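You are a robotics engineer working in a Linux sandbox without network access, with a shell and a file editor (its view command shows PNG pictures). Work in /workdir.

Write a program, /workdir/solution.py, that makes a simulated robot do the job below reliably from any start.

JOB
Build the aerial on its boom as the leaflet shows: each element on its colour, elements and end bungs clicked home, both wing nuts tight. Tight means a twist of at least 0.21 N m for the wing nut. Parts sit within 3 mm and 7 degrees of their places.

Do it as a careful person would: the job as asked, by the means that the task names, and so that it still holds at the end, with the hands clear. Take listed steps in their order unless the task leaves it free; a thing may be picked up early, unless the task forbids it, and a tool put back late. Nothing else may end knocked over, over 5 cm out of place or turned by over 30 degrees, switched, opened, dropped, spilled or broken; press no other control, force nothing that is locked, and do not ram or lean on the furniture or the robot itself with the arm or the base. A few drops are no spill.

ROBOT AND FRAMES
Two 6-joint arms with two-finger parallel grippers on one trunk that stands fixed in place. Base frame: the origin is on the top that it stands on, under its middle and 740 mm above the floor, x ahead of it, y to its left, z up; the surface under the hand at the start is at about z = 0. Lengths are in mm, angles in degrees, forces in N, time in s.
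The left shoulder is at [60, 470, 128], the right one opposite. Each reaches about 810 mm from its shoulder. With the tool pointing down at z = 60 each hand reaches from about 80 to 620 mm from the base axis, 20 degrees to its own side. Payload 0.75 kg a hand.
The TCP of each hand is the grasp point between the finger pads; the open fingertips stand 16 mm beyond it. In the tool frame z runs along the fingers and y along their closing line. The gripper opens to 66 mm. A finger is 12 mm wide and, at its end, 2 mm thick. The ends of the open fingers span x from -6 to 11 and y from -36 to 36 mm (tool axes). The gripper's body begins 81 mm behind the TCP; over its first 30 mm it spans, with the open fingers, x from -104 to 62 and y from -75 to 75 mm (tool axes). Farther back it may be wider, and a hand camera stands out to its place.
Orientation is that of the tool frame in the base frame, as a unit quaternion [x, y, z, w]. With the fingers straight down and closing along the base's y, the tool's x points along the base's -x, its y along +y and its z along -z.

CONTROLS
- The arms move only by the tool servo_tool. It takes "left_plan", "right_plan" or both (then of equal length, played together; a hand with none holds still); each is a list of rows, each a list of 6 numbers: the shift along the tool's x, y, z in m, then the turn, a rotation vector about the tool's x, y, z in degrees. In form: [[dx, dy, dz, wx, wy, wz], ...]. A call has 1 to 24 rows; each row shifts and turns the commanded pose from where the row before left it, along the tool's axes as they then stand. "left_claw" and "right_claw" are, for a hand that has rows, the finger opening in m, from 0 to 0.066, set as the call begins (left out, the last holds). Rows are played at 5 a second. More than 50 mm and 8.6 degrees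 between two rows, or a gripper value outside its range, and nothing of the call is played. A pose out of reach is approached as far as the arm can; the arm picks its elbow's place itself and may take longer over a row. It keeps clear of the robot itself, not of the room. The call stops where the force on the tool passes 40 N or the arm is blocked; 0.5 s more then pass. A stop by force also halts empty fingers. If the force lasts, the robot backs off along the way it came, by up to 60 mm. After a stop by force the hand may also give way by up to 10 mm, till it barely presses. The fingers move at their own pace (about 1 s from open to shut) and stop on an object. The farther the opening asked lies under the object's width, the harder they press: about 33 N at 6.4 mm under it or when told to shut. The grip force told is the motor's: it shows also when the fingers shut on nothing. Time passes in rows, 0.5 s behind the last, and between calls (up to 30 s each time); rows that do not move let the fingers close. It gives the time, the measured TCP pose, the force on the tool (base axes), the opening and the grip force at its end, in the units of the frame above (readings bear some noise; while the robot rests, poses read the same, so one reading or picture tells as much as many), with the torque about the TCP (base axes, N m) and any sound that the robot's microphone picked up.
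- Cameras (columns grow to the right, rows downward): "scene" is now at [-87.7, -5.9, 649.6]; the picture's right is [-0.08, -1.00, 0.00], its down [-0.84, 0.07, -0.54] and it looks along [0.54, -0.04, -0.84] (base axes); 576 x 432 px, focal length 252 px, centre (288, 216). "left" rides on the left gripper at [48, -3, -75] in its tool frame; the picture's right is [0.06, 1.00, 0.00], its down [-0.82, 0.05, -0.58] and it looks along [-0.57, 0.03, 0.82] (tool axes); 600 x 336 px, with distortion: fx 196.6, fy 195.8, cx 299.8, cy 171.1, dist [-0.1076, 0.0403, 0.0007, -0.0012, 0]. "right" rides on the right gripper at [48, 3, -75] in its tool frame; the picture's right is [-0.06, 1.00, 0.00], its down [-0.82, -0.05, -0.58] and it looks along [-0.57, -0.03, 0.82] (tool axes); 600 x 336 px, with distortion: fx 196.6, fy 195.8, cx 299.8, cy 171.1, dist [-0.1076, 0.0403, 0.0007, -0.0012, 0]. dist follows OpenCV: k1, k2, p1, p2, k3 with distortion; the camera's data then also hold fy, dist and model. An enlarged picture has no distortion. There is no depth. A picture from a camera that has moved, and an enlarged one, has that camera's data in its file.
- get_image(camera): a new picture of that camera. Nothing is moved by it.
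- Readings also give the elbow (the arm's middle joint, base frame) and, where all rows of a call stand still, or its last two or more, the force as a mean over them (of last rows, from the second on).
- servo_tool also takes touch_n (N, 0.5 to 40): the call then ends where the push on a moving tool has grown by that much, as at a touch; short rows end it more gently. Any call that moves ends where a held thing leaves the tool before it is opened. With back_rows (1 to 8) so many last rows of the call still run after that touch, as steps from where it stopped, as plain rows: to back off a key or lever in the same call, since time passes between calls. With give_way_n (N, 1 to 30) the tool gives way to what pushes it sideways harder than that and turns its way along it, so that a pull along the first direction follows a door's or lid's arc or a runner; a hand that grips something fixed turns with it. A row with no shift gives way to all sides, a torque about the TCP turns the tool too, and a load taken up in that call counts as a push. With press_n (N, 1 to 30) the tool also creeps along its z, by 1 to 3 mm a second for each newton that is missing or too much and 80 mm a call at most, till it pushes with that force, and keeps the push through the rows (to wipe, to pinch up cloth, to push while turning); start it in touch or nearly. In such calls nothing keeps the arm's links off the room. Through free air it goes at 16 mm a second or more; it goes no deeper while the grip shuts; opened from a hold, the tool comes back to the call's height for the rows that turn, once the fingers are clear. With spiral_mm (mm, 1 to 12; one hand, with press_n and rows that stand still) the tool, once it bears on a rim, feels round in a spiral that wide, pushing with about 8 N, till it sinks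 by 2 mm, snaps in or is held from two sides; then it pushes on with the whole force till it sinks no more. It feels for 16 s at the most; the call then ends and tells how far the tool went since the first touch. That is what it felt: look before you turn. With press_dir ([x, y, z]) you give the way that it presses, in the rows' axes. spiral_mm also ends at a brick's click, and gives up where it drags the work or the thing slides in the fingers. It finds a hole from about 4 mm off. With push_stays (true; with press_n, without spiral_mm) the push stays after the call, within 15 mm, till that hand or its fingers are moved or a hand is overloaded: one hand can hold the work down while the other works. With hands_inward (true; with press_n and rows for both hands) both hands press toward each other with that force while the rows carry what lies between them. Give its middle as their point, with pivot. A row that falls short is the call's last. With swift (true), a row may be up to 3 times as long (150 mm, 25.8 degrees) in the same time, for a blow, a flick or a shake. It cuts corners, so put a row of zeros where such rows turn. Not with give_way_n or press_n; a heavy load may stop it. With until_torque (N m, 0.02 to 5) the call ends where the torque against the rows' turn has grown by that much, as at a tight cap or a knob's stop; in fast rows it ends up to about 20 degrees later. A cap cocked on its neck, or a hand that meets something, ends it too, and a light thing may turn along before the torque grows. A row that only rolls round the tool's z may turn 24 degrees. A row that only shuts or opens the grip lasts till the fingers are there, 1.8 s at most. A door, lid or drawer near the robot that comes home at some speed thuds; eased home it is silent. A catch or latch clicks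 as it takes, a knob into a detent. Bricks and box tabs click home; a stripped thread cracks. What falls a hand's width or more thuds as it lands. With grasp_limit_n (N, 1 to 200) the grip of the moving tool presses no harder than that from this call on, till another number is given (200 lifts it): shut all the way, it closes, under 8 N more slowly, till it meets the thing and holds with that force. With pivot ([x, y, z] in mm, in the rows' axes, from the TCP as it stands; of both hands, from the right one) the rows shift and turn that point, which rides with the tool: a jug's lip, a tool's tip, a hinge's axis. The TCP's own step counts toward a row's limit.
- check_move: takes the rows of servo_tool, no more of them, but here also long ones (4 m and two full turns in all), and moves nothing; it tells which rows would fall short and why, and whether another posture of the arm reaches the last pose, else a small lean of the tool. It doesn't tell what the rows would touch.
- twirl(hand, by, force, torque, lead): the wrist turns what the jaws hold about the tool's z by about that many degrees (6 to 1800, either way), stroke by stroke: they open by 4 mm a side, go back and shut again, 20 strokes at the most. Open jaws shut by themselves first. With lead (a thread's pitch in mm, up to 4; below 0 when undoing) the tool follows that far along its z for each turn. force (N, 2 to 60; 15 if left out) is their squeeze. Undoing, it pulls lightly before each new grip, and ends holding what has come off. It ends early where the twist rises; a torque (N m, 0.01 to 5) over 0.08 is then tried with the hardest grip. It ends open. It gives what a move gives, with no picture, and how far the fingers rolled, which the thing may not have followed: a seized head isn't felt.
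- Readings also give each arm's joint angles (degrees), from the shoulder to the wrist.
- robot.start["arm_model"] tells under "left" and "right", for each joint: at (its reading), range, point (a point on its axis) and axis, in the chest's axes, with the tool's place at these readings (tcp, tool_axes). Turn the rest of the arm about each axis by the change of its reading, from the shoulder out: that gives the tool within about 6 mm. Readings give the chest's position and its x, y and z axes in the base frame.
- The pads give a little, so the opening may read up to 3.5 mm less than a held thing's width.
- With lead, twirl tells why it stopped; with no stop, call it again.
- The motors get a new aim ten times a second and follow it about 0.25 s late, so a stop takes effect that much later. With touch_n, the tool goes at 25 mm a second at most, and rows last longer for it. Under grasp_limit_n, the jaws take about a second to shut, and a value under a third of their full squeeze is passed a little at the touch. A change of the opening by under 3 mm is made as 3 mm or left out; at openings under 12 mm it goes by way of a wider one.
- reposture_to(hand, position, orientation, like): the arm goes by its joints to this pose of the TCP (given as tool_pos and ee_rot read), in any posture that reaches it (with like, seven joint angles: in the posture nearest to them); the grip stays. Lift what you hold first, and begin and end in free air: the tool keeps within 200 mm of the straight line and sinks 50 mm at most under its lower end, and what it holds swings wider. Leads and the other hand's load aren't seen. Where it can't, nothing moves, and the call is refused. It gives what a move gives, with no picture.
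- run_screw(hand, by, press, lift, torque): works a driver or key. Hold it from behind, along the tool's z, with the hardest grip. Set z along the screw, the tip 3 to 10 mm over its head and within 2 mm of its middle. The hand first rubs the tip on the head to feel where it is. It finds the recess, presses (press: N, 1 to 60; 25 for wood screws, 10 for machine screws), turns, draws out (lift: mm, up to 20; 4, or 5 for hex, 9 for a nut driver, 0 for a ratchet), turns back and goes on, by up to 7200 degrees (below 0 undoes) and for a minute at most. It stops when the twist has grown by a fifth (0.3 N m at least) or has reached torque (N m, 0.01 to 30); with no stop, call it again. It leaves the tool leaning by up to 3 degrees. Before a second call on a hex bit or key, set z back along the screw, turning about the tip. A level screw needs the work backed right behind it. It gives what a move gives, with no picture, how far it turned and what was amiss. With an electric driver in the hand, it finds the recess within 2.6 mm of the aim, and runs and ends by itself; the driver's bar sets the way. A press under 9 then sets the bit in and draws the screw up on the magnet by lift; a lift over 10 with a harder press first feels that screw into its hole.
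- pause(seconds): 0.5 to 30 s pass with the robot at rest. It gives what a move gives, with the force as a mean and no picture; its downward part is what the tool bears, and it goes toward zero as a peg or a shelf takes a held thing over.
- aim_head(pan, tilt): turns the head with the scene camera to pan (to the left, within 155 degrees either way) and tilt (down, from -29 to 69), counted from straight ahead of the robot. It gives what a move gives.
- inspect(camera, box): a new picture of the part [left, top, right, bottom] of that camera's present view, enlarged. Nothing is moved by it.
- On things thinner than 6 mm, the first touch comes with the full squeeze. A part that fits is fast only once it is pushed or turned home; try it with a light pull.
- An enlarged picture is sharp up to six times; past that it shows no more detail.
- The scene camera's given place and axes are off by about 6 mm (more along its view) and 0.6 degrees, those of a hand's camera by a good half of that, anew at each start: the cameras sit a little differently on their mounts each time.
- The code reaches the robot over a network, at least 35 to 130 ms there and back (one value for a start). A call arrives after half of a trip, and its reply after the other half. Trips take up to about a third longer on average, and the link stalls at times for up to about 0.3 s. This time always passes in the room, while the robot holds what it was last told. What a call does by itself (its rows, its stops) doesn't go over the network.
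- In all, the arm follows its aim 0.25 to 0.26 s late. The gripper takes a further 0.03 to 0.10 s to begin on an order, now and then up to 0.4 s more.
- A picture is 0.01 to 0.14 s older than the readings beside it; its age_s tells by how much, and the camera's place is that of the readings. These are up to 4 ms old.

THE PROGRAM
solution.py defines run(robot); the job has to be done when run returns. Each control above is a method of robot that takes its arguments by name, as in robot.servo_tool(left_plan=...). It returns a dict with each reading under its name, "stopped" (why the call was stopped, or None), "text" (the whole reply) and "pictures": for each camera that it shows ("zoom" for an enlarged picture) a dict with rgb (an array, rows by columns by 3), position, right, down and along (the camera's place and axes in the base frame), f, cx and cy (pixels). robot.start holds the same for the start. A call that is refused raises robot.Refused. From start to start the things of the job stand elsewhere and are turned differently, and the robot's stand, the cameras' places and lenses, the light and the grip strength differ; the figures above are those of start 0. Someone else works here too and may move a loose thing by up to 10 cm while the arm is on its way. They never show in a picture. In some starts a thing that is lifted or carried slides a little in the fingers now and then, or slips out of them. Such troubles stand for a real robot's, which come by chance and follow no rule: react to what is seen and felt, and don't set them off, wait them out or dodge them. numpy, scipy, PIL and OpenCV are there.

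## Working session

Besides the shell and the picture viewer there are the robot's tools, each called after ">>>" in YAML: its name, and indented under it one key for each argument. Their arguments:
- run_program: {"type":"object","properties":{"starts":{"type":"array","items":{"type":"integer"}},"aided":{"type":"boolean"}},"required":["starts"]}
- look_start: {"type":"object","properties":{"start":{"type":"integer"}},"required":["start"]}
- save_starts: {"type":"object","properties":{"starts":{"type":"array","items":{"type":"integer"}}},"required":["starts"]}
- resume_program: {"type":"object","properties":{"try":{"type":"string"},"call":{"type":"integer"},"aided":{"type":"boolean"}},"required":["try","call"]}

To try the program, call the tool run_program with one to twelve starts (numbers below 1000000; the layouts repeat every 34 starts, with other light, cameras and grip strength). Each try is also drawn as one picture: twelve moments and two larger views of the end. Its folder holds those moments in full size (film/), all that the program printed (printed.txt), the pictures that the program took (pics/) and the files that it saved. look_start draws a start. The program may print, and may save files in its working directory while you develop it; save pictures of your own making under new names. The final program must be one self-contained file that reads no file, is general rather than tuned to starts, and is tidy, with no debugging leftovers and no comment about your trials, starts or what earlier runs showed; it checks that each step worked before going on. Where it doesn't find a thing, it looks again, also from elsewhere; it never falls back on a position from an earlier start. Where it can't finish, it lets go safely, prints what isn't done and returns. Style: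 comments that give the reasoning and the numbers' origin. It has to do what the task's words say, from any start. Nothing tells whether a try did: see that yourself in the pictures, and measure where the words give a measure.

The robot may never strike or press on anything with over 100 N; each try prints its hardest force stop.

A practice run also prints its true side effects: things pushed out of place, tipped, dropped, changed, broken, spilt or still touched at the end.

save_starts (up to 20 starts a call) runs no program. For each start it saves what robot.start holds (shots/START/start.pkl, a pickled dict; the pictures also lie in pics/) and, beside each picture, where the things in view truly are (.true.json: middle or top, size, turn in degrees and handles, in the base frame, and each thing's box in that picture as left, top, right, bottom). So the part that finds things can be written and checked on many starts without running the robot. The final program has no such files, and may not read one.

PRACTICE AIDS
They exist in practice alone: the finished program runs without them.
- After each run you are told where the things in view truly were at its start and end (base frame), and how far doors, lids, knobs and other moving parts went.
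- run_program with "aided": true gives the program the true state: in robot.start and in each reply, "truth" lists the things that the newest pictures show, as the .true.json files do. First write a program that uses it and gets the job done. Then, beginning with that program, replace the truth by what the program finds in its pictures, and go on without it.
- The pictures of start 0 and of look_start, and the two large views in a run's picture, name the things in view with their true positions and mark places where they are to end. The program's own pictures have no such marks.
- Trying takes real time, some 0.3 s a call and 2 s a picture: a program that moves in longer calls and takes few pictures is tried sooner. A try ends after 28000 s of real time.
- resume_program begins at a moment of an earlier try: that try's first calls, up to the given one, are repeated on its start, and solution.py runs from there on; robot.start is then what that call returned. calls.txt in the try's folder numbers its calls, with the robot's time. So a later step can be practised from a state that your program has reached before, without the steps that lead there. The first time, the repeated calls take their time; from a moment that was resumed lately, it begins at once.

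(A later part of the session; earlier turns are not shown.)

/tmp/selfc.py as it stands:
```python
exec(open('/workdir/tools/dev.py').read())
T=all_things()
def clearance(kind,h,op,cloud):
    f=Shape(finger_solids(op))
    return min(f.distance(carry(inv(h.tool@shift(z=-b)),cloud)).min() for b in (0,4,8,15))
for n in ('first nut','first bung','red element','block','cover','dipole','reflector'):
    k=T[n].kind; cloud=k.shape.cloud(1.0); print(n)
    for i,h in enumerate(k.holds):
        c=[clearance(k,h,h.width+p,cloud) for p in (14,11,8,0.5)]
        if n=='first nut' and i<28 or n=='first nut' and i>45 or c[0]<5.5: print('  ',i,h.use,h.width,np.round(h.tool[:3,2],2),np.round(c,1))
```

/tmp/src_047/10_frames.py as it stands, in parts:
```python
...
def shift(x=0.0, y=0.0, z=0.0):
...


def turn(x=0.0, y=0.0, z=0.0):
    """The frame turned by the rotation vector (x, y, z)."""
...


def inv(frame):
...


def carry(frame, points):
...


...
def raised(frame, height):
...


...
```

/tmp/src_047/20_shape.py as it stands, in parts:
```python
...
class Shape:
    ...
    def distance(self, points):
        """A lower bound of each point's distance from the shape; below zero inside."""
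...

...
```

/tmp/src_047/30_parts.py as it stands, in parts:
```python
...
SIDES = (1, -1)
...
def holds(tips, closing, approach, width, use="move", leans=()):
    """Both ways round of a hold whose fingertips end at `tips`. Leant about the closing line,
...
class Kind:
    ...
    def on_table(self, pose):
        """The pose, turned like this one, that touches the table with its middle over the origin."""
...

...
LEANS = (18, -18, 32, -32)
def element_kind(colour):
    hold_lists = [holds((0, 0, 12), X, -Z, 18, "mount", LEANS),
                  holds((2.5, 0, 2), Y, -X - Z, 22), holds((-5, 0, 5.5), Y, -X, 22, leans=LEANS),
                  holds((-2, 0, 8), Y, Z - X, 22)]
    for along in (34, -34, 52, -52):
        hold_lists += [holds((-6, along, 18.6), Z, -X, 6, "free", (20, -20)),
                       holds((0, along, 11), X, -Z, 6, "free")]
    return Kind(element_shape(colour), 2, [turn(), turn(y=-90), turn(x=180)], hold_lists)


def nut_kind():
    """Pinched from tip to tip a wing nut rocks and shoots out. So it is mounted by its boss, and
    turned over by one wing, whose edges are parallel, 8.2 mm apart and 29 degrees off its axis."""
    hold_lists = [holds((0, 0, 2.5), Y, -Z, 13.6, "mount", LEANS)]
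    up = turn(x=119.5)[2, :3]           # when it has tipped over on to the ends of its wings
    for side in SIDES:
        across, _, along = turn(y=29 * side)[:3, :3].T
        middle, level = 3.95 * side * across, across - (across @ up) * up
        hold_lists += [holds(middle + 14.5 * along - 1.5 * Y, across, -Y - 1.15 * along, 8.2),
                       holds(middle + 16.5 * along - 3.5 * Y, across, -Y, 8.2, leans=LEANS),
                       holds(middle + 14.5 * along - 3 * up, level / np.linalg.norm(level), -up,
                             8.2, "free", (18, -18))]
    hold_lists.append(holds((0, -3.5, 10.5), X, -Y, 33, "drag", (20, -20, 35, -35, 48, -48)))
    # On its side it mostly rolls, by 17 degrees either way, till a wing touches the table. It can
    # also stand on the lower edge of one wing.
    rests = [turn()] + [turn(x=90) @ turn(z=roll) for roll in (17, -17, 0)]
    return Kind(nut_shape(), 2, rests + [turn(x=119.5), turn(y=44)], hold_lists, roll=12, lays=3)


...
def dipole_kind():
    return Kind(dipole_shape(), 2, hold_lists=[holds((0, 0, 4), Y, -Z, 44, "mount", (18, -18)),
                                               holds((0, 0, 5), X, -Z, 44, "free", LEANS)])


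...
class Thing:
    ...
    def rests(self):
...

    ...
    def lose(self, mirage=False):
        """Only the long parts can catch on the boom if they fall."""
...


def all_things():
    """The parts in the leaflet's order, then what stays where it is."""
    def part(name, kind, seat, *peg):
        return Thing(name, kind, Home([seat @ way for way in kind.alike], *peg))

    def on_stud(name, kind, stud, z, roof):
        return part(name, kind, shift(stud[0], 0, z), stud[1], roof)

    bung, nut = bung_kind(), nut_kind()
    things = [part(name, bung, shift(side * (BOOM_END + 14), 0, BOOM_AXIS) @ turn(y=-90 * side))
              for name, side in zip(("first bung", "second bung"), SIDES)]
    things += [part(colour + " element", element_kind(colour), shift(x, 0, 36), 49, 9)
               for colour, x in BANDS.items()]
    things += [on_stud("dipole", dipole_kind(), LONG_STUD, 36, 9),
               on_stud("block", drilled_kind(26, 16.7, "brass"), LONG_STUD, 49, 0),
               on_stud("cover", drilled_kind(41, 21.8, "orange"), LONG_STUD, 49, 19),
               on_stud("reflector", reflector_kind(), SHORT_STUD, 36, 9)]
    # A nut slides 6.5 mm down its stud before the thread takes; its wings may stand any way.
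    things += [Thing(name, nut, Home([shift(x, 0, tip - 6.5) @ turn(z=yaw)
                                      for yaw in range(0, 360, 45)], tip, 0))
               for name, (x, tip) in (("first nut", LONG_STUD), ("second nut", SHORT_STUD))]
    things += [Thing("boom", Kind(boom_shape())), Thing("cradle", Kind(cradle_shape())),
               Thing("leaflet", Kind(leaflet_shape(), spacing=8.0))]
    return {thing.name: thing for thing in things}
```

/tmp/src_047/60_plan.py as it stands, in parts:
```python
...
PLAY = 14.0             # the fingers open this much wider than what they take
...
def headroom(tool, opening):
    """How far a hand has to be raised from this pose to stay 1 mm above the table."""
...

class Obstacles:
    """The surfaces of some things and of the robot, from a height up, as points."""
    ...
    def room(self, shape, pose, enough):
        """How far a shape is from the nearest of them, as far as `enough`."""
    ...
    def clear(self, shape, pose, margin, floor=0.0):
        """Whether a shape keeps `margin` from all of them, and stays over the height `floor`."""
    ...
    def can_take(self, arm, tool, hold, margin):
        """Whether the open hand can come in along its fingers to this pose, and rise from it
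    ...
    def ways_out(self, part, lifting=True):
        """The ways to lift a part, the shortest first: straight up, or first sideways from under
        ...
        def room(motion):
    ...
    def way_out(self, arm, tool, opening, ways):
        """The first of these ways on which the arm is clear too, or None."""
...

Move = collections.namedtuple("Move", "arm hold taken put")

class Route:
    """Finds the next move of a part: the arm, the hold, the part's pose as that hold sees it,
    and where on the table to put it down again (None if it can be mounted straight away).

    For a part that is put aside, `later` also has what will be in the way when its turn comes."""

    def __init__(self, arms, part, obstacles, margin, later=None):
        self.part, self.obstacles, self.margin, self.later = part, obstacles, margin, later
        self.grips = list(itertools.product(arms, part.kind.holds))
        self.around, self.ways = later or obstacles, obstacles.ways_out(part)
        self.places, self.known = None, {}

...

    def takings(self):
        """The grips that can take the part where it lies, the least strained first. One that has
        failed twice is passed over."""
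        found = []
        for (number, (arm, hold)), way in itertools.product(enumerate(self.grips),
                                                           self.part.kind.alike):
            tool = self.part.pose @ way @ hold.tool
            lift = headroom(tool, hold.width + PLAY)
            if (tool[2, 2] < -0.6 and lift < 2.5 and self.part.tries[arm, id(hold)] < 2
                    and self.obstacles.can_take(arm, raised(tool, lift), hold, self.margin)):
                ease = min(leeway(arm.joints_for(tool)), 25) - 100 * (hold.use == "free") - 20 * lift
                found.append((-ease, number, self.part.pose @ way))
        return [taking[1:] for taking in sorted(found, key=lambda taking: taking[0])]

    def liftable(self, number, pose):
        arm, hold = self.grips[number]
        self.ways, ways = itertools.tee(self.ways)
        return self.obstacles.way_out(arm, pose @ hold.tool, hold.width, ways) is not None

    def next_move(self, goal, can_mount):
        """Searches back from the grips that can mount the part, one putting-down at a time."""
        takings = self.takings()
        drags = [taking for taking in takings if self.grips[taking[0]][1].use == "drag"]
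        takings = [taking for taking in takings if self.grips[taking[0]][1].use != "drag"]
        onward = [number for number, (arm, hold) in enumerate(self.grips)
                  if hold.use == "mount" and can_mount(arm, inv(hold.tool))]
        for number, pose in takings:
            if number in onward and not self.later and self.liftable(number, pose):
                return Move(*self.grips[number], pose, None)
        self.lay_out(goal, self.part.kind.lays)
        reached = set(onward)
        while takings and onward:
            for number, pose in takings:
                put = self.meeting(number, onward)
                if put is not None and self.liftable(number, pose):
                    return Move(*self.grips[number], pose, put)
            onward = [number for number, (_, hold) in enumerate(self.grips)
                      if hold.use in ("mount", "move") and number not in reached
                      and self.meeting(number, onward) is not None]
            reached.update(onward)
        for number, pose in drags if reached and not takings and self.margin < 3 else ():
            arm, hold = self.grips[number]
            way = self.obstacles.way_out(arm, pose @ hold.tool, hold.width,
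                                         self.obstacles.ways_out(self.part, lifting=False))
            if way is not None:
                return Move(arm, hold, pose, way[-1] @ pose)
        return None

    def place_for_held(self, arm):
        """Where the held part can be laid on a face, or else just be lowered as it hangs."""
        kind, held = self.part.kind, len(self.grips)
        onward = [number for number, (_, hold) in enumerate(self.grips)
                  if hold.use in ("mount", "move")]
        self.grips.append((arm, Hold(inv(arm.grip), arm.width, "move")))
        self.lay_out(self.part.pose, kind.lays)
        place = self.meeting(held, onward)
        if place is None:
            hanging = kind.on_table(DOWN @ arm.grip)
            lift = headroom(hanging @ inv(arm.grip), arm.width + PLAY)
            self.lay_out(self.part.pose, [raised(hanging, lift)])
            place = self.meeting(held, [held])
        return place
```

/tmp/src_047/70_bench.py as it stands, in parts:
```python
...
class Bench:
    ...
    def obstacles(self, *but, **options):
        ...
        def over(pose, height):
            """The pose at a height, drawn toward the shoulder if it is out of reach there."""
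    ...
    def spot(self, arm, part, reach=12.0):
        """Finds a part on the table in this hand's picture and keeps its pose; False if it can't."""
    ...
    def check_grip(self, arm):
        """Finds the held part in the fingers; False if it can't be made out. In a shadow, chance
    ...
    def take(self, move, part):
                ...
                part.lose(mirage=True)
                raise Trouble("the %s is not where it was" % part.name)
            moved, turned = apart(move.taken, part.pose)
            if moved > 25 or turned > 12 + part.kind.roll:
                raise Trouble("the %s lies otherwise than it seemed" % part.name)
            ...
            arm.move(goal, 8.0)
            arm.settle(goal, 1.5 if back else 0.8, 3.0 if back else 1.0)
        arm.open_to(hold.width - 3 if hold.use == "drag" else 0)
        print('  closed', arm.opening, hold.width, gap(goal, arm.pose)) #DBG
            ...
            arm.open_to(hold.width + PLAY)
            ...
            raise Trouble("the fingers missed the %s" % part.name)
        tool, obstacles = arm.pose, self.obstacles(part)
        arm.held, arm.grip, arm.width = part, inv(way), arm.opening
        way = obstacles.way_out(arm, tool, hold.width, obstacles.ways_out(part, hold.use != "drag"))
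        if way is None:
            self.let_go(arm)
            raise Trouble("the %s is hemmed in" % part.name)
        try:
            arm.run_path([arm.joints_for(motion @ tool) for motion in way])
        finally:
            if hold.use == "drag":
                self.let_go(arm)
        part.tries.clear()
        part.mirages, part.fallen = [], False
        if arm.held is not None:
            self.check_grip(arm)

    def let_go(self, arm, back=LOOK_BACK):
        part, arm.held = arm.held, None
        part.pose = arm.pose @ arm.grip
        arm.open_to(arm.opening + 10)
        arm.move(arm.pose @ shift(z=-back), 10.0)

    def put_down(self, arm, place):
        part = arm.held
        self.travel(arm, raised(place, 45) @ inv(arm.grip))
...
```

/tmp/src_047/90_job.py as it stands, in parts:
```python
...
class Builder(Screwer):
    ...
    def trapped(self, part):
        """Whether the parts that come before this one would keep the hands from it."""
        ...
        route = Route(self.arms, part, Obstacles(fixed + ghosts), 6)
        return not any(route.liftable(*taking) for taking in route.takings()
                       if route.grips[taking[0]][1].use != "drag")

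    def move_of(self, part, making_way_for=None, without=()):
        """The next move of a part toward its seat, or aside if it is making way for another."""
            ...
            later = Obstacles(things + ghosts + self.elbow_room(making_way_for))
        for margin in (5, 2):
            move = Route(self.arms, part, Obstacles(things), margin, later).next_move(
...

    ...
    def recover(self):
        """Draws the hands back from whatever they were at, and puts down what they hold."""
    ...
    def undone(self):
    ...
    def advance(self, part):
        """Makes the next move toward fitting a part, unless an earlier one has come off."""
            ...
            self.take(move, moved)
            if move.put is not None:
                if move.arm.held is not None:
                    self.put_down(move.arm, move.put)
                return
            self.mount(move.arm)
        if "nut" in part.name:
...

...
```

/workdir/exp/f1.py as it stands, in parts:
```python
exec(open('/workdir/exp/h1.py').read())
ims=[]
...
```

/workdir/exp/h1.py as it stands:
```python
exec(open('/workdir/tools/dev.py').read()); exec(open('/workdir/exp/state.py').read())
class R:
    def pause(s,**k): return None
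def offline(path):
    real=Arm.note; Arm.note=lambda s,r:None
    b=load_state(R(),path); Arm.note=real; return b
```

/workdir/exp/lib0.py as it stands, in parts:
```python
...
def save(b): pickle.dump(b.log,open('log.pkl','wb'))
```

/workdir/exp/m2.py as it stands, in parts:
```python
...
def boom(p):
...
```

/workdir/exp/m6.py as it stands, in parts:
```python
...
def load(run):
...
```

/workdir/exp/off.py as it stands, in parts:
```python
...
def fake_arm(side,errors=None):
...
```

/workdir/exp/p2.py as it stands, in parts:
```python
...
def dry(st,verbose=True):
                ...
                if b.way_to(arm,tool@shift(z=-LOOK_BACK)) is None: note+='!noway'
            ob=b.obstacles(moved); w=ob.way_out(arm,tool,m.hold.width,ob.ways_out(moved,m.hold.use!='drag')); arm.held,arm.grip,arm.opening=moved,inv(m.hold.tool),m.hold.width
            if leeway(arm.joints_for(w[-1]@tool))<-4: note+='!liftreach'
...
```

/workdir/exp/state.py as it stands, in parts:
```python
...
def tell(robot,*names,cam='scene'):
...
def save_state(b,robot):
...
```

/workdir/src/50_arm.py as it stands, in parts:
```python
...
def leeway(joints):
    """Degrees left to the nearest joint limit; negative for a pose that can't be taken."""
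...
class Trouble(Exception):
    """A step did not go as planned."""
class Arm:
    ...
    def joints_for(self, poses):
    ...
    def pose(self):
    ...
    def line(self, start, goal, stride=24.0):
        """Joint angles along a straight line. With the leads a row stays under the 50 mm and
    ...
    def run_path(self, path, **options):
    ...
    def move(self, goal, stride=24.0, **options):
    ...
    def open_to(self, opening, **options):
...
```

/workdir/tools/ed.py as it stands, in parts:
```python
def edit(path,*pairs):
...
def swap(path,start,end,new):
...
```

```bash
cd /workdir && cat tools/ed.py && python3 - <<'E'
import sys; sys.path.insert(0,'/workdir/tools')
from ed import *
swap('src/30_parts.py','def nut_kind():','    # On its side it mostly rolls','''def nut_kind():
    """Pinched from tip to tip a wing nut rocks and shoots out. So it is mounted by its boss, and
    turned over by one wing, whose edges are parallel, 8.2 mm apart and 29 degrees off its axis.
    A finger also fits between the wings, to take the boss by its two ends."""
    hold_lists = [holds((0, 0, 2.5), Y, -Z, 13.6, "mount", LEANS)]
    for side in SIDES:
        across, _, along = turn(y=29 * side)[:3, :3].T
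        middle = 3.95 * side * across
        hold_lists += [holds(middle + 14.5 * along - 1.5 * Y, across, -Y - 1.15 * along, 8.2),
                       holds(middle + 16.5 * along - 3.5 * Y, across, -Y, 8.2, leans=(18, 32))]
    hold_lists += [holds((0, 0.5, 4.8), Z, -Y, 9.6, "free", (15, -15)),
                   holds((0, -3.5, 10.5), X, -Y, 33, "drag", (20, -20, 35, -35, 48, -48))]
''')
edit('src/30_parts.py','holds((-5, 0, 5.5), Y, -X, 22, leans=LEANS),','holds((-5, 0, 5.5), Y, -X, 22, leans=(18, 32)),',
 '''holds((0, 0, 4), Y, -Z, 44, "mount", (18, -18)),''','''holds((0, 0, 4), Y, -Z, 44, "mount", (9, -9)),''')
edit('src/90_job.py','for margin in (5, 2):','for margin in (5, 2, 0.5):')
E
sed -i "s/if n=='first nut' and i<28 or n=='first nut' and i>45 or c\[0\]<5.5/if c[0]<5.5/" /tmp/selfc.py; python3 /tmp/selfc.py; sed -n '/^def nut_kind/,/^def bung_kind/p' src/30_parts.py
```

```text
def edit(path,*pairs):
    path='/workdir/'+path; s=open(path).read()
    for a,b in zip(pairs[::2],pairs[1::2]):
        assert s.count(a)==1,(path,s.count(a),a)
        s=s.replace(a,b)
    open(path,'w').write(s)
def swap(path,start,end,new):
    path='/workdir/'+path; s=open(path).read(); assert s.count(start)==1,(s.count(start),start); a=s.index(start); b=len(s) if end is None else s.index(end,a+1)
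    open(path,'w').write(s[:a]+new+s[b:])
first nut
   10 move 8.2 [-0.37 -0.66 -0.66] [2.8 2.5 1.9 0.2]
   11 move 8.2 [-0.37 -0.66 -0.66] [2.8 2.7 1.9 0.2]
   12 move 8.2 [ 0. -1.  0.] [1.8 1.9 1.3 0.2]
   13 free 8.2 [-0.15 -0.95 -0.27] [3.3 2.9 2.3 0.2]
   14 free 8.2 [-0.26 -0.85 -0.46] [3.4 2.9 2.4 0.2]
   15 move 8.2 [ 0. -1.  0.] [ 1.7  0.9  0.6 -0.8]
   16 free 8.2 [-0.15 -0.95 -0.27] [3.1 3.  2.5 0.2]
   17 free 8.2 [-0.26 -0.85 -0.46] [3.6 3.3 2.7 0.2]
   18 move 8.2 [ 0.37 -0.66 -0.66] [3.  2.3 1.8 0.2]
   19 move 8.2 [ 0.37 -0.66 -0.66] [3.  2.3 1.8 0.2]
   20 move 8.2 [ 0. -1.  0.] [1.8 1.9 1.4 0.1]
   21 free 8.2 [ 0.15 -0.95 -0.27] [3.3 2.9 2.3 0.2]
   22 free 8.2 [ 0.26 -0.85 -0.46] [3.5 2.8 2.7 0.2]
   23 move 8.2 [ 0. -1.  0.] [ 1.6  0.9  0.4 -0.8]
   24 free 8.2 [ 0.15 -0.95 -0.27] [3.1 2.9 2.5 0.2]
   25 free 8.2 [ 0.26 -0.85 -0.46] [3.6 3.2 2.7 0.2]
   26 free 9.6 [ 0. -1.  0.] [2.4 2.  1.3 0.2]
   27 free 9.6 [ 0.26 -0.97  0.  ] [ 1.7  1.2  0.9 -0.4]
   28 free 9.6 [-0.26 -0.97  0.  ] [ 2.2  1.5  1.3 -0.2]
   29 free 9.6 [ 0. -1.  0.] [2.4 2.  1.3 0.2]
   30 free 9.6 [ 0.26 -0.97  0.  ] [ 2.2  1.5  1.3 -0.2]
   31 free 9.6 [-0.26 -0.97  0.  ] [ 1.7  1.2  0.9 -0.4]
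first bung
red element
   10 move 22 [-0.71  0.   -0.71] [3.5 3.5 3.5 0.3]
   11 move 22 [-0.71  0.   -0.71] [1.8 1.8 1.8 0.3]
   12 move 22 [-1.  0.  0.] [4.  4.  3.7 0.3]
   15 move 22 [-1.  0.  0.] [3.1 3.1 3.1 0.3]
   16 free 22 [-0.95  0.    0.31] [5.5 5.1 3.7 0.3]
   18 move 22 [-0.71  0.    0.71] [3.3 3.3 3.3 0.3]
   19 move 22 [-0.71  0.    0.71] [3.8 3.8 3.7 0.3]
   25 free 6 [-0.94  0.34  0.  ] [3.7 3.7 3.7 0.4]
   29 free 6 [-0.94 -0.34  0.  ] [3.7 3.7 3.7 0.4]
block
cover
dipole
   0 mount 44 [ 0.  0. -1.] [3.7 3.7 3.7 0.4]
   1 free 44 [-0.16  0.   -0.99] [2.  2.  2.  0.3]
   2 free 44 [ 0.16  0.   -0.99] [3.3 3.3 3.3 0.3]
   3 mount 44 [ 0.  0. -1.] [3.7 3.7 3.7 0.4]
   4 free 44 [-0.16  0.   -0.99] [3.3 3.3 3.3 0.3]
   5 free 44 [ 0.16  0.   -0.99] [2.  2.  2.  0.3]
reflector
def nut_kind():
    """Pinched from tip to tip a wing nut rocks and shoots out. So it is mounted by its boss, and
    turned over by one wing, whose edges are parallel, 8.2 mm apart and 29 degrees off its axis.
    A finger also fits between the wings, to take the boss by its two ends."""
    hold_lists = [holds((0, 0, 2.5), Y, -Z, 13.6, "mount", LEANS)]
    for side in SIDES:
        across, _, along = turn(y=29 * side)[:3, :3].T
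        middle = 3.95 * side * across
        hold_lists += [holds(middle + 14.5 * along - 1.5 * Y, across, -Y - 1.15 * along, 8.2),
                       holds(middle + 16.5 * along - 3.5 * Y, across, -Y, 8.2, leans=(18, 32))]
    hold_lists += [holds((0, 0.5, 4.8), Z, -Y, 9.6, "free", (15, -15)),
                   holds((0, -3.5, 10.5), X, -Y, 33, "drag", (20, -20, 35, -35, 48, -48))]
    # On its side it mostly rolls, by 17 degrees either way, till a wing touches the table. It can
    # also stand on the lower edge of one wing.
    rests = [turn()] + [turn(x=90) @ turn(z=roll) for roll in (17, -17, 0)]
    return Kind(nut_shape(), 2, rests + [turn(x=119.5), turn(y=44)], hold_lists, roll=12, lays=3)


def bung_kind():
```

```bash
cd /workdir && sed -i 's/middle + 16.5 \* along - 3.5 \* Y/middle + 17.5 * along - 3.5 * Y/' src/30_parts.py && cat > /tmp/a37.py <<'E'
exec(open('/workdir/exp/h1.py').read())
for run,n in ((37,84),(37,1196),(41,110),(41,165),(41,1164)):
    b=offline('/workdir/runs/047_start%d/state%d.pkl'%(run,n))
    nut=b.things['second nut']
    print(run,n,'nut',nut.middle,nut.pose[:3,2],nut.pose[:3,0],'boom',b.boom.pose[:3,3])
    t=time.time(); tr=b.trapped(nut); print(' trapped',tr)
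    try: p,m=b.next_move(nut,nut if tr else None); print('  ->',p.name,m.hold.use,[h is m.hold for h in p.kind.holds].index(True),None if m.put is None else m.put[:2,3],time.time()-t)
    except Trouble as e: print('  ->',e,time.time()-t)
    things=[t for t in b.things.values() if t is not nut]
    for margin in (5,2,.5):
        r=Route(b.arms,nut,Obstacles(things),margin)
        print('  margin',margin,[(r.grips[k][0].side[0],k%len(nut.kind.holds),r.grips[k][1].use,r.liftable(k,p)) for k,p in r.takings()])
E
python3 /tmp/a37.py
```

```text
37 84 nut [342.12 -35.05   6.8 ] [ 0.98 -0.21  0.  ] [0.21 0.98 0.  ] boom [365.54 -61.04   0.  ]
 trapped True
  -> second nut drag 41 [295.68 -19.49] 0.566997766494751
  margin 5 []
  margin 2 []
  margin 0.5 [('r', 41, 'drag', True), ('l', 41, 'drag', True), ('l', 43, 'drag', True), ('r', 43, 'drag', True), ('r', 36, 'drag', True), ('l', 36, 'drag', True), ('l', 38, 'drag', True), ('r', 38, 'drag', True)]
37 1196 nut [342.12 -35.05   6.8 ] [ 0.98 -0.21  0.  ] [0.21 0.98 0.  ] boom [365.56 -63.97   0.  ]
 trapped False
  -> no hand can get at the second nut 0.5756590366363525
  margin 5 []
  margin 2 []
  margin 0.5 []
41 110 nut [ 185.3  -430.66    6.8 ] [-0.92 -0.4   0.  ] [ 0.4  -0.92  0.  ] boom [332.28  40.74   0.  ]
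 trapped True
  -> second nut drag 43 [ 213.61 -427.08] 0.22928428649902344
  margin 5 []
  margin 2 [('r', 43, 'drag', True)]
  margin 0.5 [('r', 43, 'drag', True)]
41 165 nut [ 171.26 -422.16    6.8 ] [-1.    0.02  0.  ] [-0.02 -0.96 -0.29] boom [332.28  40.74   0.  ]
 trapped True
  -> no hand can get at the second nut 1.1638250350952148
  margin 5 []
  margin 2 []
  margin 0.5 []
41 1164 nut [ 171.26 -422.16    6.8 ] [-1.    0.02  0.  ] [-0.02 -0.96 -0.29] boom [332.26  38.81   0.  ]
 trapped True
  -> no hand can get at the second nut 0.2641294002532959
  margin 5 []
  margin 2 []
  margin 0.5 []
```

```bash
cd /workdir && python3 - <<'E'
import sys; sys.path.insert(0,'/workdir/tools')
from ed import *
swap('src/30_parts.py','def nut_kind():','    # On its side it mostly rolls','''def nut_kind():
    """Pinched from tip to tip a wing nut rocks and shoots out. So it is mounted by its boss, and
    turned over by one wing, whose edges are parallel, 8.2 mm apart and 29 degrees off its axis.
    A finger also fits between the wings, to take the boss by its two ends."""
    steep = (20, -20, 35, -35, 48, -48)
    hold_lists = [holds((0, 0, 2.5), Y, -Z, 13.6, "mount", LEANS),
                  holds((0, 0.5, 4.8), Z, -Y, 9.6, "free", (15, -15)),
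                  holds((0, -3.5, 10.5), X, -Y, 33, "drag", steep)]
    for side in SIDES:
        across, _, along = turn(y=29 * side)[:3, :3].T
        wing, both = 3.95 * side * across, -6.7 * side * across
        hold_lists += [holds(wing + 14.5 * along - 1.5 * Y, across, -Y - 1.15 * along, 8.2),
                       holds(wing + 17.5 * along - 3.5 * Y, across, -Y, 8.2, leans=(18, 32)),
                       holds(both + 10 * along - 3.5 * Y, across, -Y, 29.5, "drag", steep)]
''')
E
python3 /tmp/a37.py; python3 /tmp/selfc.py | head -40
```

```text
37 84 nut [342.12 -35.05   6.8 ] [ 0.98 -0.21  0.  ] [0.21 0.98 0.  ] boom [365.54 -61.04   0.  ]
 trapped True
  -> second nut drag 25 [295.68 -19.49] 0.8195414543151855
  margin 5 []
  margin 2 []
  margin 0.5 [('r', 25, 'drag', True), ('l', 25, 'drag', True), ('l', 27, 'drag', True), ('r', 27, 'drag', True), ('r', 20, 'drag', True), ('l', 20, 'drag', True), ('l', 22, 'drag', True), ('r', 22, 'drag', True)]
37 1196 nut [342.12 -35.05   6.8 ] [ 0.98 -0.21  0.  ] [0.21 0.98 0.  ] boom [365.56 -63.97   0.  ]
 trapped False
  -> no hand can get at the second nut 0.9144549369812012
  margin 5 []
  margin 2 []
  margin 0.5 []
41 110 nut [ 185.3  -430.66    6.8 ] [-0.92 -0.4   0.  ] [ 0.4  -0.92  0.  ] boom [332.28  40.74   0.  ]
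 trapped True
  -> second nut drag 27 [ 213.61 -427.08] 0.3041088581085205
  margin 5 [('r', 49, 'drag', True), ('r', 71, 'drag', True)]
  margin 2 [('r', 27, 'drag', True), ('r', 49, 'drag', True), ('r', 71, 'drag', True)]
  margin 0.5 [('r', 27, 'drag', True), ('r', 49, 'drag', True), ('r', 71, 'drag', True)]
41 165 nut [ 171.26 -422.16    6.8 ] [-1.    0.02  0.  ] [-0.02 -0.96 -0.29] boom [332.28  40.74   0.  ]
 trapped True
  -> no hand can get at the second nut 1.3208982944488525
  margin 5 []
  margin 2 []
  margin 0.5 []
41 1164 nut [ 171.26 -422.16    6.8 ] [-1.    0.02  0.  ] [-0.02 -0.96 -0.29] boom [332.26  38.81   0.  ]
 trapped True
  -> no hand can get at the second nut 0.2820475101470947
  margin 5 []
  margin 2 []
  margin 0.5 []
first nut
   10 free 9.6 [ 0. -1.  0.] [2.4 2.  1.3 0.2]
   11 free 9.6 [ 0.26 -0.97  0.  ] [ 1.7  1.2  0.9 -0.4]
   12 free 9.6 [-0.26 -0.97  0.  ] [ 2.2  1.5  1.3 -0.2]
   13 free 9.6 [ 0. -1.  0.] [2.4 2.  1.3 0.2]
   14 free 9.6 [ 0.26 -0.97  0.  ] [ 2.2  1.5  1.3 -0.2]
   15 free 9.6 [-0.26 -0.97  0.  ] [ 1.7  1.2  0.9 -0.4]
   30 move 8.2 [-0.37 -0.66 -0.66] [2.8 2.5 1.9 0.2]
   31 move 8.2 [-0.37 -0.66 -0.66] [2.8 2.7 1.9 0.2]
   32 move 8.2 [ 0. -1.  0.] [2.4 2.7 2.  0.2]
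   33 free 8.2 [-0.15 -0.95 -0.27] [3.8 3.4 2.9 0.2]
   34 free 8.2 [-0.26 -0.85 -0.46] [4.  3.5 3.1 0.2]
   35 move 8.2 [ 0. -1.  0.] [2.  1.7 1.2 0. ]
   36 free 8.2 [-0.15 -0.95 -0.27] [3.7 3.6 3.1 0.2]
   37 free 8.2 [-0.26 -0.85 -0.46] [4.3 3.7 3.1 0.2]
   52 move 8.2 [ 0.37 -0.66 -0.66] [3.  2.3 1.8 0.2]
   53 move 8.2 [ 0.37 -0.66 -0.66] [3.  2.3 1.8 0.2]
   54 move 8.2 [ 0. -1.  0.] [2.4 2.6 2.  0.2]
   55 free 8.2 [ 0.15 -0.95 -0.27] [3.9 3.3 3.  0.2]
   56 free 8.2 [ 0.26 -0.85 -0.46] [3.9 3.5 3.  0.2]
   57 move 8.2 [ 0. -1.  0.] [ 2.   1.7  1.2 -0. ]
   58 free 8.2 [ 0.15 -0.95 -0.27] [3.7 3.6 3.1 0.2]
   59 free 8.2 [ 0.26 -0.85 -0.46] [4.2 3.5 3.3 0.2]
first bung
red element
   10 move 22 [-0.71  0.   -0.71] [3.5 3.5 3.5 0.3]
   11 move 22 [-0.71  0.   -0.71] [1.8 1.8 1.8 0.3]
   12 move 22 [-1.  0.  0.] [4.  4.  3.7 0.3]
   15 move 22 [-1.  0.  0.] [3.1 3.1 3.1 0.3]
   16 free 22 [-0.95  0.    0.31] [5.5 5.1 3.7 0.3]
   18 move 22 [-0.71  0.    0.71] [3.3 3.3 3.3 0.3]
   19 move 22 [-0.71  0.    0.71] [3.8 3.8 3.7 0.3]
   25 free 6 [-0.94  0.34  0.  ] [3.7 3.7 3.7 0.4]
   29 free 6 [-0.94 -0.34  0.  ] [3.7 3.7 3.7 0.4]
block
cover
dipole
   0 mount 44 [ 0.  0. -1.] [3.7 3.7 3.7 0.4]
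   1 free 44 [-0.16  0.   -0.99] [2.  2.  2.  0.3]
   2 free 44 [ 0.16  0.   -0.99] [3.3 3.3 3.3 0.3]
```

```bash
cd /workdir && cat exp/off.py; cat > /tmp/where.py <<'E'
exec(open('/workdir/exp/off.py').read())
import matplotlib; 
E
python3 - <<'E'
exec(open('/workdir/tools/dev.py').read())
im=np.full((700,1400,3),255,np.uint8)
def px(p): return (int(700-p[1]),int(660-p[0]))
for y in (470,-470): cv2.circle(im,px((60,y)),103,(0,0,0),1)
cv2.circle(im,px((0,0)),48,(0,0,0),1)
col={'nut':(255,0,0),'bung':(0,0,0),'element':(0,160,0),'dipole':(0,0,255),'reflector':(200,0,200),'block':(200,160,0),'cover':(255,120,0)}
T=all_things()
for st in range(20):
    P=pickle.load(open(f'/workdir/exp/sv{st}.pkl','rb'))
    for k,p in P.items():
        if p is None: continue
        m=carry(p,T[k].shape.middle)
        for w,c in col.items():
            if w in k: cv2.circle(im,px(m),4,c,-1)
        if k=='boom': cv2.line(im,px(carry(p,(240,0,0))),px(carry(p,(-240,0,0))),(180,180,180),1)
        if k=='leaflet': cv2.line(im,px(carry(p,(-96,210,0))),px(carry(p,(-96,-210,0))),(120,200,255),1)
Image.fromarray(im).save('/tmp/s.png')
E
```

```text
"""offline helpers: a bench without robot"""
exec(open('/workdir/tools/dev.py').read())
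def debug_view(*a): pass
def fake_arm(side,errors=None):
    a=Arm.__new__(Arm); a.side=side; a.sign=1 if side=='left' else -1; a.shoulder=shift(60,470*a.sign,128.1); a.errors=np.zeros(18) if errors is None else errors
    a.held=a.grip=None; a.opening=66; a.width=0; a.joints=a.joints_for(shift(250,470*a.sign,300)@DOWN); return a
def load_offline(path,cls):
    T,A,n=pickle.load(open(path,'rb'))[:3]; things=all_things()
    for k,(p,s) in T.items(): things[k].pose,things[k].seat=p,s
    b=cls.__new__(cls); b.things,b.boom,b.cradle=things,things['boom'],things['cradle']; b.arms=[]; b.parts=list(things.values())[:13]
    for d in A:
        a=Arm.__new__(Arm); a.__dict__.update(d); a.held=things.get(a.held); b.arms.append(a)
    return b
```

View /tmp/s.png

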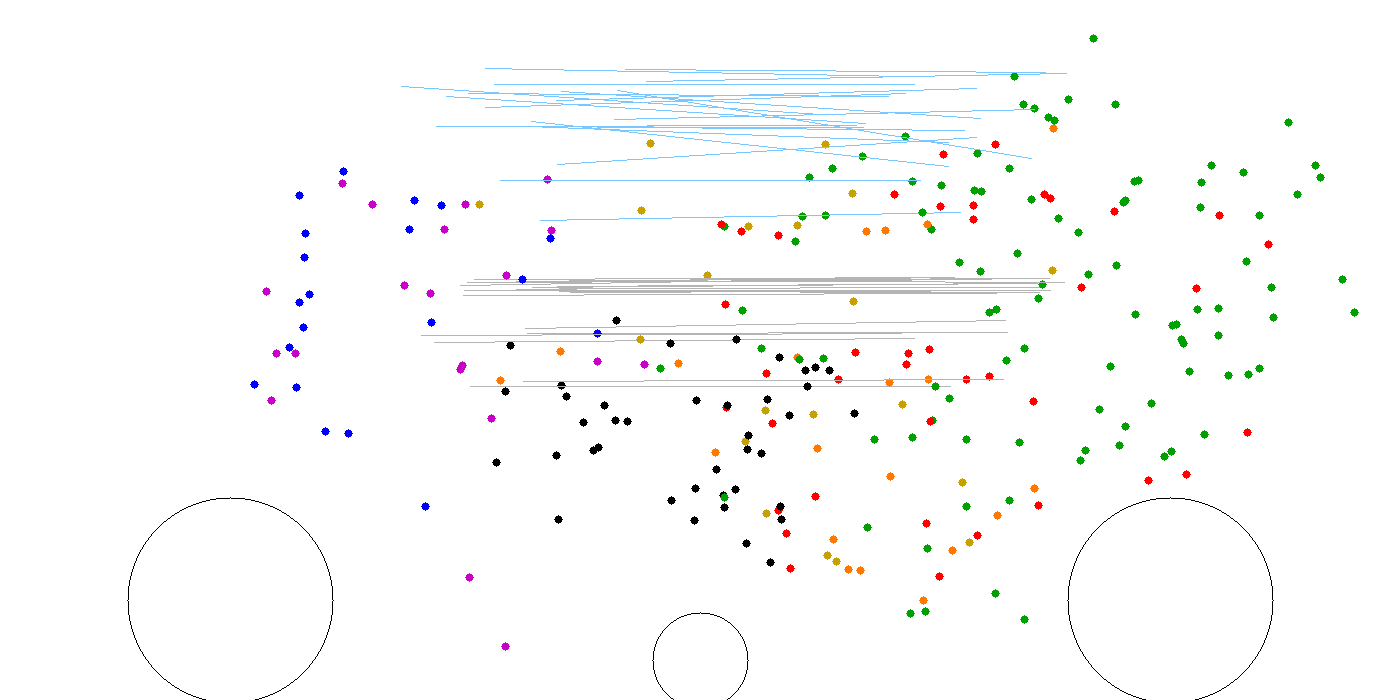

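```bash
cd /workdir && cat > exp/mc.py <<'E'
exec(open('/workdir/exp/off.py').read())
def setup(st):
    P=pickle.load(open(f'/workdir/exp/sv{st}.pkl','rb')); b=Builder.__new__(Builder); b.things=all_things(); b.arms=[fake_arm(s) for s in('left','right')]
    b.parts=[t for t in b.things.values() if t.home]; b.boom,b.cradle=b.things['boom'],b.things['cradle']
    for k in ('boom','cradle','leaflet'): b.things[k].pose=P[k]
    return b,P
Bs=[setup(s) for s in range(20)]
REG={'second nut':((80,520),(-580,-20)),'block':((80,520),(-380,220)),'cover':((55,530),(-380,200)),'green element':((40,620),(-660,40)),'first bung':((90,340),(-160,210)),'dipole':((150,490),(100,450)),'reflector':((10,490),(50,440))}
def run(name,N,seed=0):
    rng=np.random.default_rng(seed); fails=[]; n=0; drags=0
    while n<N:
        b,P=Bs[rng.integers(20)]; part=b.things[name]
        for t in b.parts: t.pose=t.seat=None
        if P[name] is None: continue
        (x0,x1),(y0,y1)=REG[name]; x,y=rng.uniform(x0,x1),rng.uniform(y0,y1)
        rest=part.kind.on_table(P[name])
        if 'nut' in name: rest=part.kind.rests[rng.integers(1,4)]
        part.pose=shift(x,y)@turn(z=rng.uniform(0,360))@rest
        ob=Obstacles([b.boom,b.cradle,b.things['leaflet']])
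        if ob.room(part.shape,part.pose,9)<1.5 or np.hypot(x-60,abs(y)-470)<128 or np.hypot(x,y)<100: continue
        if carry(inv(b.things['leaflet'].pose),part.middle)[0]>-96 and abs(carry(inv(b.things['leaflet'].pose),part.middle)[1])<215: continue
        if b.cradle.shape.distance(carry(inv(b.cradle.pose),[part.middle]))[0]<0: continue
        n+=1; ok=False; d=0
        for it in range(5):
            m=b.move_of(part)
            if m is None: break
            if m.put is None: ok=True; break
            d+=m.hold.use=='drag'; part.pose=m.put
        drags+=d>0
        if not ok:
            q=carry(inv(b.boom.pose),(x,y,0)); l=carry(inv(b.things['leaflet'].pose),(x,y,0))
            fails.append('it%d (%d,%d) boom(%d,%d) leaf(%d,%d) sh%d'%(it,x,y,q[0],q[1],l[0]+96,l[1],np.hypot(x-60,abs(y)-470)))
    print(name,len(fails),'of',N,'drags',drags); print('\n'.join('   '+f for f in fails[:25]),flush=True)
if __name__=='__main__':
    for name in sys.argv[2:]: run(name,int(sys.argv[1]))
E
export OMP_NUM_THREADS=1 OPENBLAS_NUM_THREADS=1; (timeout 560 python3 exp/mc.py 250 "second nut" > /tmp/m1.txt 2>&1 & timeout 560 python3 exp/mc.py 200 block cover "first bung" > /tmp/m2.txt 2>&1; wait); cat /tmp/m1.txt /tmp/m2.txt
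```

```text
second nut 12 of 250 drags 9
   it0 (341,-104) boom(97,-39) leaf(-243,-114) sh460
   it4 (215,-428) boom(361,-125) leaf(-294,-402) sh161
   it4 (188,-500) boom(538,-138) leaf(-345,-554) sh132
   it4 (153,-358) boom(258,-219) leaf(-433,-193) sh145
   it4 (203,-473) boom(361,-166) leaf(-374,-395) sh143
   it4 (224,-481) boom(429,-157) leaf(-351,-474) sh164
   it0 (516,-62) boom(101,190) leaf(-17,-116) sh611
   it0 (409,-219) boom(216,42) leaf(-123,-271) sh429
   it0 (206,-451) boom(352,-160) leaf(-327,-364) sh147
   it4 (193,-441) boom(466,-129) leaf(-338,-488) sh136
   it4 (197,-459) boom(449,-75) leaf(-282,-448) sh138
   it4 (187,-545) boom(434,-182) leaf(-392,-467) sh148
block 1 of 200 drags 0
   it0 (401,-40) boom(-16,33) leaf(-154,20) sh548
cover 0 of 200 drags 0

first bung 0 of 200 drags 0
```

```bash
cd /workdir && python3 - <<'E'
import sys; sys.path.insert(0,'/workdir/tools')
from ed import *
swap('src/60_plan.py','    def takings(self):','    def liftable(self','''    def takings(self, pose, dragging=False):
        """The grips that can take the part where it lies, the least strained first. One that has
        failed twice is passed over."""
        found = []
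        for (number, (arm, hold)), way in itertools.product(enumerate(self.grips),
                                                           self.part.kind.alike):
            tool = pose @ way @ hold.tool
            if (tool[2, 2] < -0.6 and (hold.use == "drag") == dragging
                    and self.part.tries[arm, id(hold)] < 2):
                lift = headroom(tool, hold.width + PLAY)
                if lift < 2.5 and self.obstacles.can_take(arm, raised(tool, lift), hold, self.margin):
                    ease = min(leeway(arm.joints_for(tool)), 25) - 100 * (hold.use == "free")
                    found.append((20 * lift - ease, number, pose @ way))
        return [taking[1:] for taking in sorted(found, key=lambda taking: taking[0])]

''')
swap('src/60_plan.py','        takings = self.takings()\n','        onward = [number for number, (arm, hold)','''        takings = self.takings(self.part.pose)
''')
swap('src/60_plan.py','        for number, pose in drags if reached','    def place_for_held','''        return self.drag() if reached and self.margin < 3 else None

    def drag(self):
        """A move along the table, to where a grip that is not strained can take the part."""
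        def leads_on(way):
            return any(self.grips[number][1].use != "free"
                       for number, _ in self.takings(way[-1] @ self.part.pose))

        onward = filter(leads_on, self.obstacles.ways_out(self.part, lifting=False))
        for number, pose in self.takings(self.part.pose, dragging=True):
            (arm, hold), (onward, ways) = self.grips[number], itertools.tee(onward)
            way = self.obstacles.way_out(arm, pose @ hold.tool, hold.width, itertools.islice(ways, 30))
            if way is not None:
                return Move(arm, hold, pose, way[-1] @ pose, way)
        return None

''')
edit('src/60_plan.py','Move = collections.namedtuple("Move", "arm hold taken put")','Move = collections.namedtuple("Move", "arm hold taken put drag", defaults=(None,))',
'''and where on the table to put it down again (None if it can be mounted straight away).
''','''where on the table to put it down again (None if it can be mounted straight away), and the
    way there if it is dragged.
''','"""Finds the next move of a part: the arm, the hold, the part\'s pose as that hold sees it,\n    where','"""Finds the next move of a part: the arm, the hold, the part\'s pose as that hold sees it,\n    where') if False else None
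edit('src/60_plan.py','Move = collections.namedtuple("Move", "arm hold taken put")','Move = collections.namedtuple("Move", "arm hold taken put drag", defaults=(None,))',
'''and where on the table to put it down again (None if it can be mounted straight away).
''','''where on the table to put it down again (None if it can be mounted straight away), and the
    way there if it is dragged.
''')
edit('src/90_job.py','''        return not any(route.liftable(*taking) for taking in route.takings()
                       if route.grips[taking[0]][1].use != "drag")''','''        return not any(route.liftable(*taking) for taking in route.takings(part.pose))''')
edit('src/70_bench.py','''        way = obstacles.way_out(arm, tool, hold.width, obstacles.ways_out(part, hold.use != "drag"))
''','''        way = move.drag or obstacles.way_out(arm, tool, hold.width, obstacles.ways_out(part))
''','''arm.open_to(hold.width - 3 if hold.use == "drag" else 0)''','''arm.open_to(hold.width - 3 if move.drag else 0)''','''            if hold.use == "drag":
                self.let_go''','''            if move.drag:
                self.let_go''')
E
sed -n '/def next_move/,/def place_for_held/p' src/60_plan.py
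sed -i 's/            fails.append(/            pickle.dump({k:t.pose for k,t in b.things.items()},open("\/tmp\/mc_%s_%d.pkl"%(name.split()[-1],len(fails)),"wb"))\n            fails.append(/' exp/mc.py
export OMP_NUM_THREADS=1 OPENBLAS_NUM_THREADS=1; (timeout 560 python3 exp/mc.py 250 "second nut" > /tmp/m1.txt 2>&1 & timeout 560 python3 exp/mc.py 150 block "green element" dipole reflector > /tmp/m2.txt 2>&1; wait); cat /tmp/m1.txt /tmp/m2.txt
```

```text
    def next_move(self, goal, can_mount):
        """Searches back from the grips that can mount the part, one putting-down at a time."""
        takings = self.takings(self.part.pose)
        onward = [number for number, (arm, hold) in enumerate(self.grips)
                  if hold.use == "mount" and can_mount(arm, inv(hold.tool))]
        for number, pose in takings:
            if number in onward and not self.later and self.liftable(number, pose):
                return Move(*self.grips[number], pose, None)
        self.lay_out(goal, self.part.kind.lays)
        reached = set(onward)
        while takings and onward:
            for number, pose in takings:
                put = self.meeting(number, onward)
                if put is not None and self.liftable(number, pose):
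                    return Move(*self.grips[number], pose, put)
            onward = [number for number, (_, hold) in enumerate(self.grips)
                      if hold.use in ("mount", "move") and number not in reached
                      and self.meeting(number, onward) is not None]
            reached.update(onward)
        return self.drag() if reached and self.margin < 3 else None

    def drag(self):
        """A move along the table, to where a grip that is not strained can take the part."""
        def leads_on(way):
            return any(self.grips[number][1].use != "free"
                       for number, _ in self.takings(way[-1] @ self.part.pose))

        onward = filter(leads_on, self.obstacles.ways_out(self.part, lifting=False))
        for number, pose in self.takings(self.part.pose, dragging=True):
            (arm, hold), (onward, ways) = self.grips[number], itertools.tee(onward)
            way = self.obstacles.way_out(arm, pose @ hold.tool, hold.width, itertools.islice(ways, 30))
            if way is not None:
                return Move(arm, hold, pose, way[-1] @ pose, way)
        return None

    def place_for_held(self, arm):
second nut 4 of 250 drags 9
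   it0 (341,-104) boom(97,-39) leaf(-243,-114) sh460
   it0 (516,-62) boom(101,190) leaf(-17,-116) sh611
   it0 (409,-219) boom(216,42) leaf(-123,-271) sh429
   it0 (206,-451) boom(352,-160) leaf(-327,-364) sh147
block 0 of 150 drags 0

green element 0 of 150 drags 0

dipole 1 of 150 drags 0
   it0 (155,365) boom(-439,-215) leaf(-401,364) sh141
reflector 1 of 150 drags 0
   it0 (121,342) boom(-347,-250) leaf(-445,317) sh141
```

```bash
cd /workdir && cat > /tmp/why.py <<'E'
exec(open('/workdir/exp/mc.py').read().split("if __name__")[0])
b=Bs[0][0]
for f,name in [('/tmp/mc_nut_%d.pkl'%k,'second nut') for k in range(4)]+[('/tmp/mc_dipole_0.pkl','dipole'),('/tmp/mc_reflector_0.pkl','reflector')]:
    P=pickle.load(open(f,'rb'))
    for k,p in P.items(): b.things[k].pose=p
    part=b.things[name]; ob=Obstacles([t for t in b.things.values() if t is not part])
    print(f,part.middle,'axis',part.pose[:3,2],'x',part.pose[:3,0],'room',ob.room(part.shape,part.pose,50))
    r=Route(b.arms,part,ob,.5)
    print('  takings',[(r.grips[k][0].side[0],k%len(part.kind.holds),r.liftable(k,p)) for k,p in r.takings(part.pose)],'drags',[(r.grips[k][0].side[0],k%len(part.kind.holds)) for k,p in r.takings(part.pose,True)])
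E
python3 /tmp/why.py
```

```text
/tmp/mc_nut_0.pkl [ 341.33 -104.96    6.8 ] axis [ 0.79 -0.61  0.  ] x [ 0.58  0.76 -0.29] room 9.694051150046295
  takings [] drags []
/tmp/mc_nut_1.pkl [516.49 -62.7    6.8 ] axis [ 0.82 -0.58  0.  ] x [ 0.55  0.78 -0.29] room 4.9540707780246755
  takings [] drags []
/tmp/mc_nut_2.pkl [ 409.45 -219.53    6.8 ] axis [-0.99  0.15  0.  ] x [-0.15 -0.95  0.29] room 2.781321775214895
  takings [] drags []
/tmp/mc_nut_3.pkl [ 206.18 -451.68    6.8 ] axis [-0.94  0.34  0.  ] x [-0.32 -0.9  -0.29] room 23.846265133442763
  takings [] drags []
/tmp/mc_dipole_0.pkl [155.44 365.28   9.05] axis [0. 0. 1.] x [ 0.79 -0.62  0.  ] room 15.451327254824278
  takings [] drags []
/tmp/mc_reflector_0.pkl [121.51 342.01  42.  ] axis [0. 0. 1.] x [ 0.45 -0.89  0.  ] room 5.253192621365315
  takings [] drags []
```

```bash
cd /workdir && grep -h -A6 "MOVE.* drag " runs/*/printed.txt | cut -c1-150 | head -40; grep -l "MOVE.* drag " runs/*/printed.txt; python3 - <<'E'
import sys; sys.path.insert(0,'/workdir/tools')
from ed import *
edit('src/30_parts.py','''                       holds(both + 10 * along - 3.5 * Y, across, -Y, 29.5, "drag", steep)]
''','''                       holds(both + 10 * along - 3.5 * Y, across, -Y, 29.5, "drag", steep)]
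        level, up, _ = turn(z=17 * side)[:3, :3].T
        hold_lists.append(holds(1.5 * up + 2 * Z, level, -up, 13.6, "drag", steep))
''')
E
python3 /tmp/why.py
```

```text
MOVE 1398 first nut right 51 drag [382. -31.  79.] [513.  17.]
[v7]  spot first nut 0.63 [-1.53 -0.43  0.98  0.35 -0.36  0.15]
[v8]  spot first nut 0.65 [-0.04  0.31 -0.22  0.11 -0.01  0.31]
  closed 32.0 33 [-0.21  0.22  0.91  0.07 -0.    0.24]
Trying again: stopped in row 7 (right hand): the held thing left the tool; the commanded pose is now the measured one
[v9]  grip first nut 0.27 [ 2.56 -0.81 -7.49  1.53 29.61 -1.94] 28.5
[v10]  grip first nut 0.26 [-28.95  -0.04  -8.37  -1.01 -69.76   1.03] 28.5
runs/042_start19/printed.txt
/tmp/mc_nut_0.pkl [ 341.33 -104.96    6.8 ] axis [ 0.79 -0.61  0.  ] x [ 0.58  0.76 -0.29] room 9.694051150046295
  takings [] drags [('r', 52), ('r', 54), ('r', 56), ('r', 58), ('r', 59), ('r', 61), ('r', 63), ('r', 65), ('l', 63), ('l', 56), ('l', 61), ('l', 58), ('l', 65), ('l', 54)]
/tmp/mc_nut_1.pkl [516.49 -62.7    6.8 ] axis [ 0.82 -0.58  0.  ] x [ 0.55  0.78 -0.29] room 4.9540707780246755
  takings [] drags [('l', 63), ('l', 56), ('l', 58)]
/tmp/mc_nut_2.pkl [ 409.45 -219.53    6.8 ] axis [-0.99  0.15  0.  ] x [-0.15 -0.95  0.29] room 2.781321775214895
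  takings [] drags [('r', 88), ('r', 89), ('r', 90), ('r', 95), ('r', 96), ('r', 97), ('r', 92), ('r', 99), ('r', 52), ('r', 59)]
/tmp/mc_nut_3.pkl [ 206.18 -451.68    6.8 ] axis [-0.94  0.34  0.  ] x [-0.32 -0.9  -0.29] room 23.846265133442763
  takings [] drags [('r', 61), ('r', 63), ('r', 65), ('r', 56)]
/tmp/mc_dipole_0.pkl [155.44 365.28   9.05] axis [0. 0. 1.] x [ 0.79 -0.62  0.  ] room 15.451327254824278
  takings [] drags []
/tmp/mc_reflector_0.pkl [121.51 342.01  42.  ] axis [0. 0. 1.] x [ 0.45 -0.89  0.  ] room 5.253192621365315
  takings [] drags []
```

```bash
cd /workdir && python3 - <<'E'
import sys; sys.path.insert(0,'/workdir/tools')
from ed import *
swap('src/70_bench.py','        tool, obstacles = arm.pose, self.obstacles(part)\n','    def let_go(self','''        arm.held, arm.grip, arm.width = part, inv(way), arm.opening

    def lift(self, arm):
        tool, part, obstacles = arm.pose, arm.held, self.obstacles()
        way = obstacles.way_out(arm, tool, arm.width, obstacles.ways_out(part))
        if way is None:
            self.let_go(arm)
            raise Trouble("the %s is hemmed in" % part.name)
        arm.run_path([arm.joints_for(motion @ tool) for motion in way])
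        part.tries.clear()
        part.mirages, part.fallen = [], False
        self.check_grip(arm)

    def drag(self, arm, way):
        tool, part = arm.pose, arm.held
        try:
            arm.run_path([arm.joints_for(motion @ tool) for motion in way])
        finally:
            self.let_go(arm)
        if not self.spot(arm, part, 18):
            part.lose()

''')
edit('src/90_job.py','''            if move.put is not None:
                if move.arm.held is not None:
                    self.put_down(move.arm, move.put)
                return
''','''            if move.drag:
                return self.drag(move.arm, move.drag)
            self.lift(move.arm)
            if move.put is not None:
                return self.put_down(move.arm, move.put)
''')
edit('src/30_parts.py','''    A finger also fits between the wings, to take the boss by its two ends."""''','''    A finger also fits between the wings, to take the boss by its two ends. From a tight place it
    is dragged by its wings or by the top of its boss."""''')
E
cat > /tmp/few.py <<'E'
def _build(self):
    for k in range(NMOVES):
        try:
            save_state(self,self.robot); self.advance(self.undone()[0])
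        except Trouble as t: print('Trying again:',t); self.recover()
        tell(self.robot,'wing nut')
Builder.build=_build
NMOVES=2
E
tools/r.sh runs/047_start37/state84.pkl /tmp/few.py; sed -i "s/w=ob.way_out(arm,tool,m.hold.width,ob.ways_out(moved,m.hold.use!='drag'))/w=m.drag or ob.way_out(arm,tool,m.hold.width,ob.ways_out(moved))/" exp/p2.py; (tools/pl.sh > /tmp/pl.txt 2>&1 &)
```

```text
2647 solution.py
```

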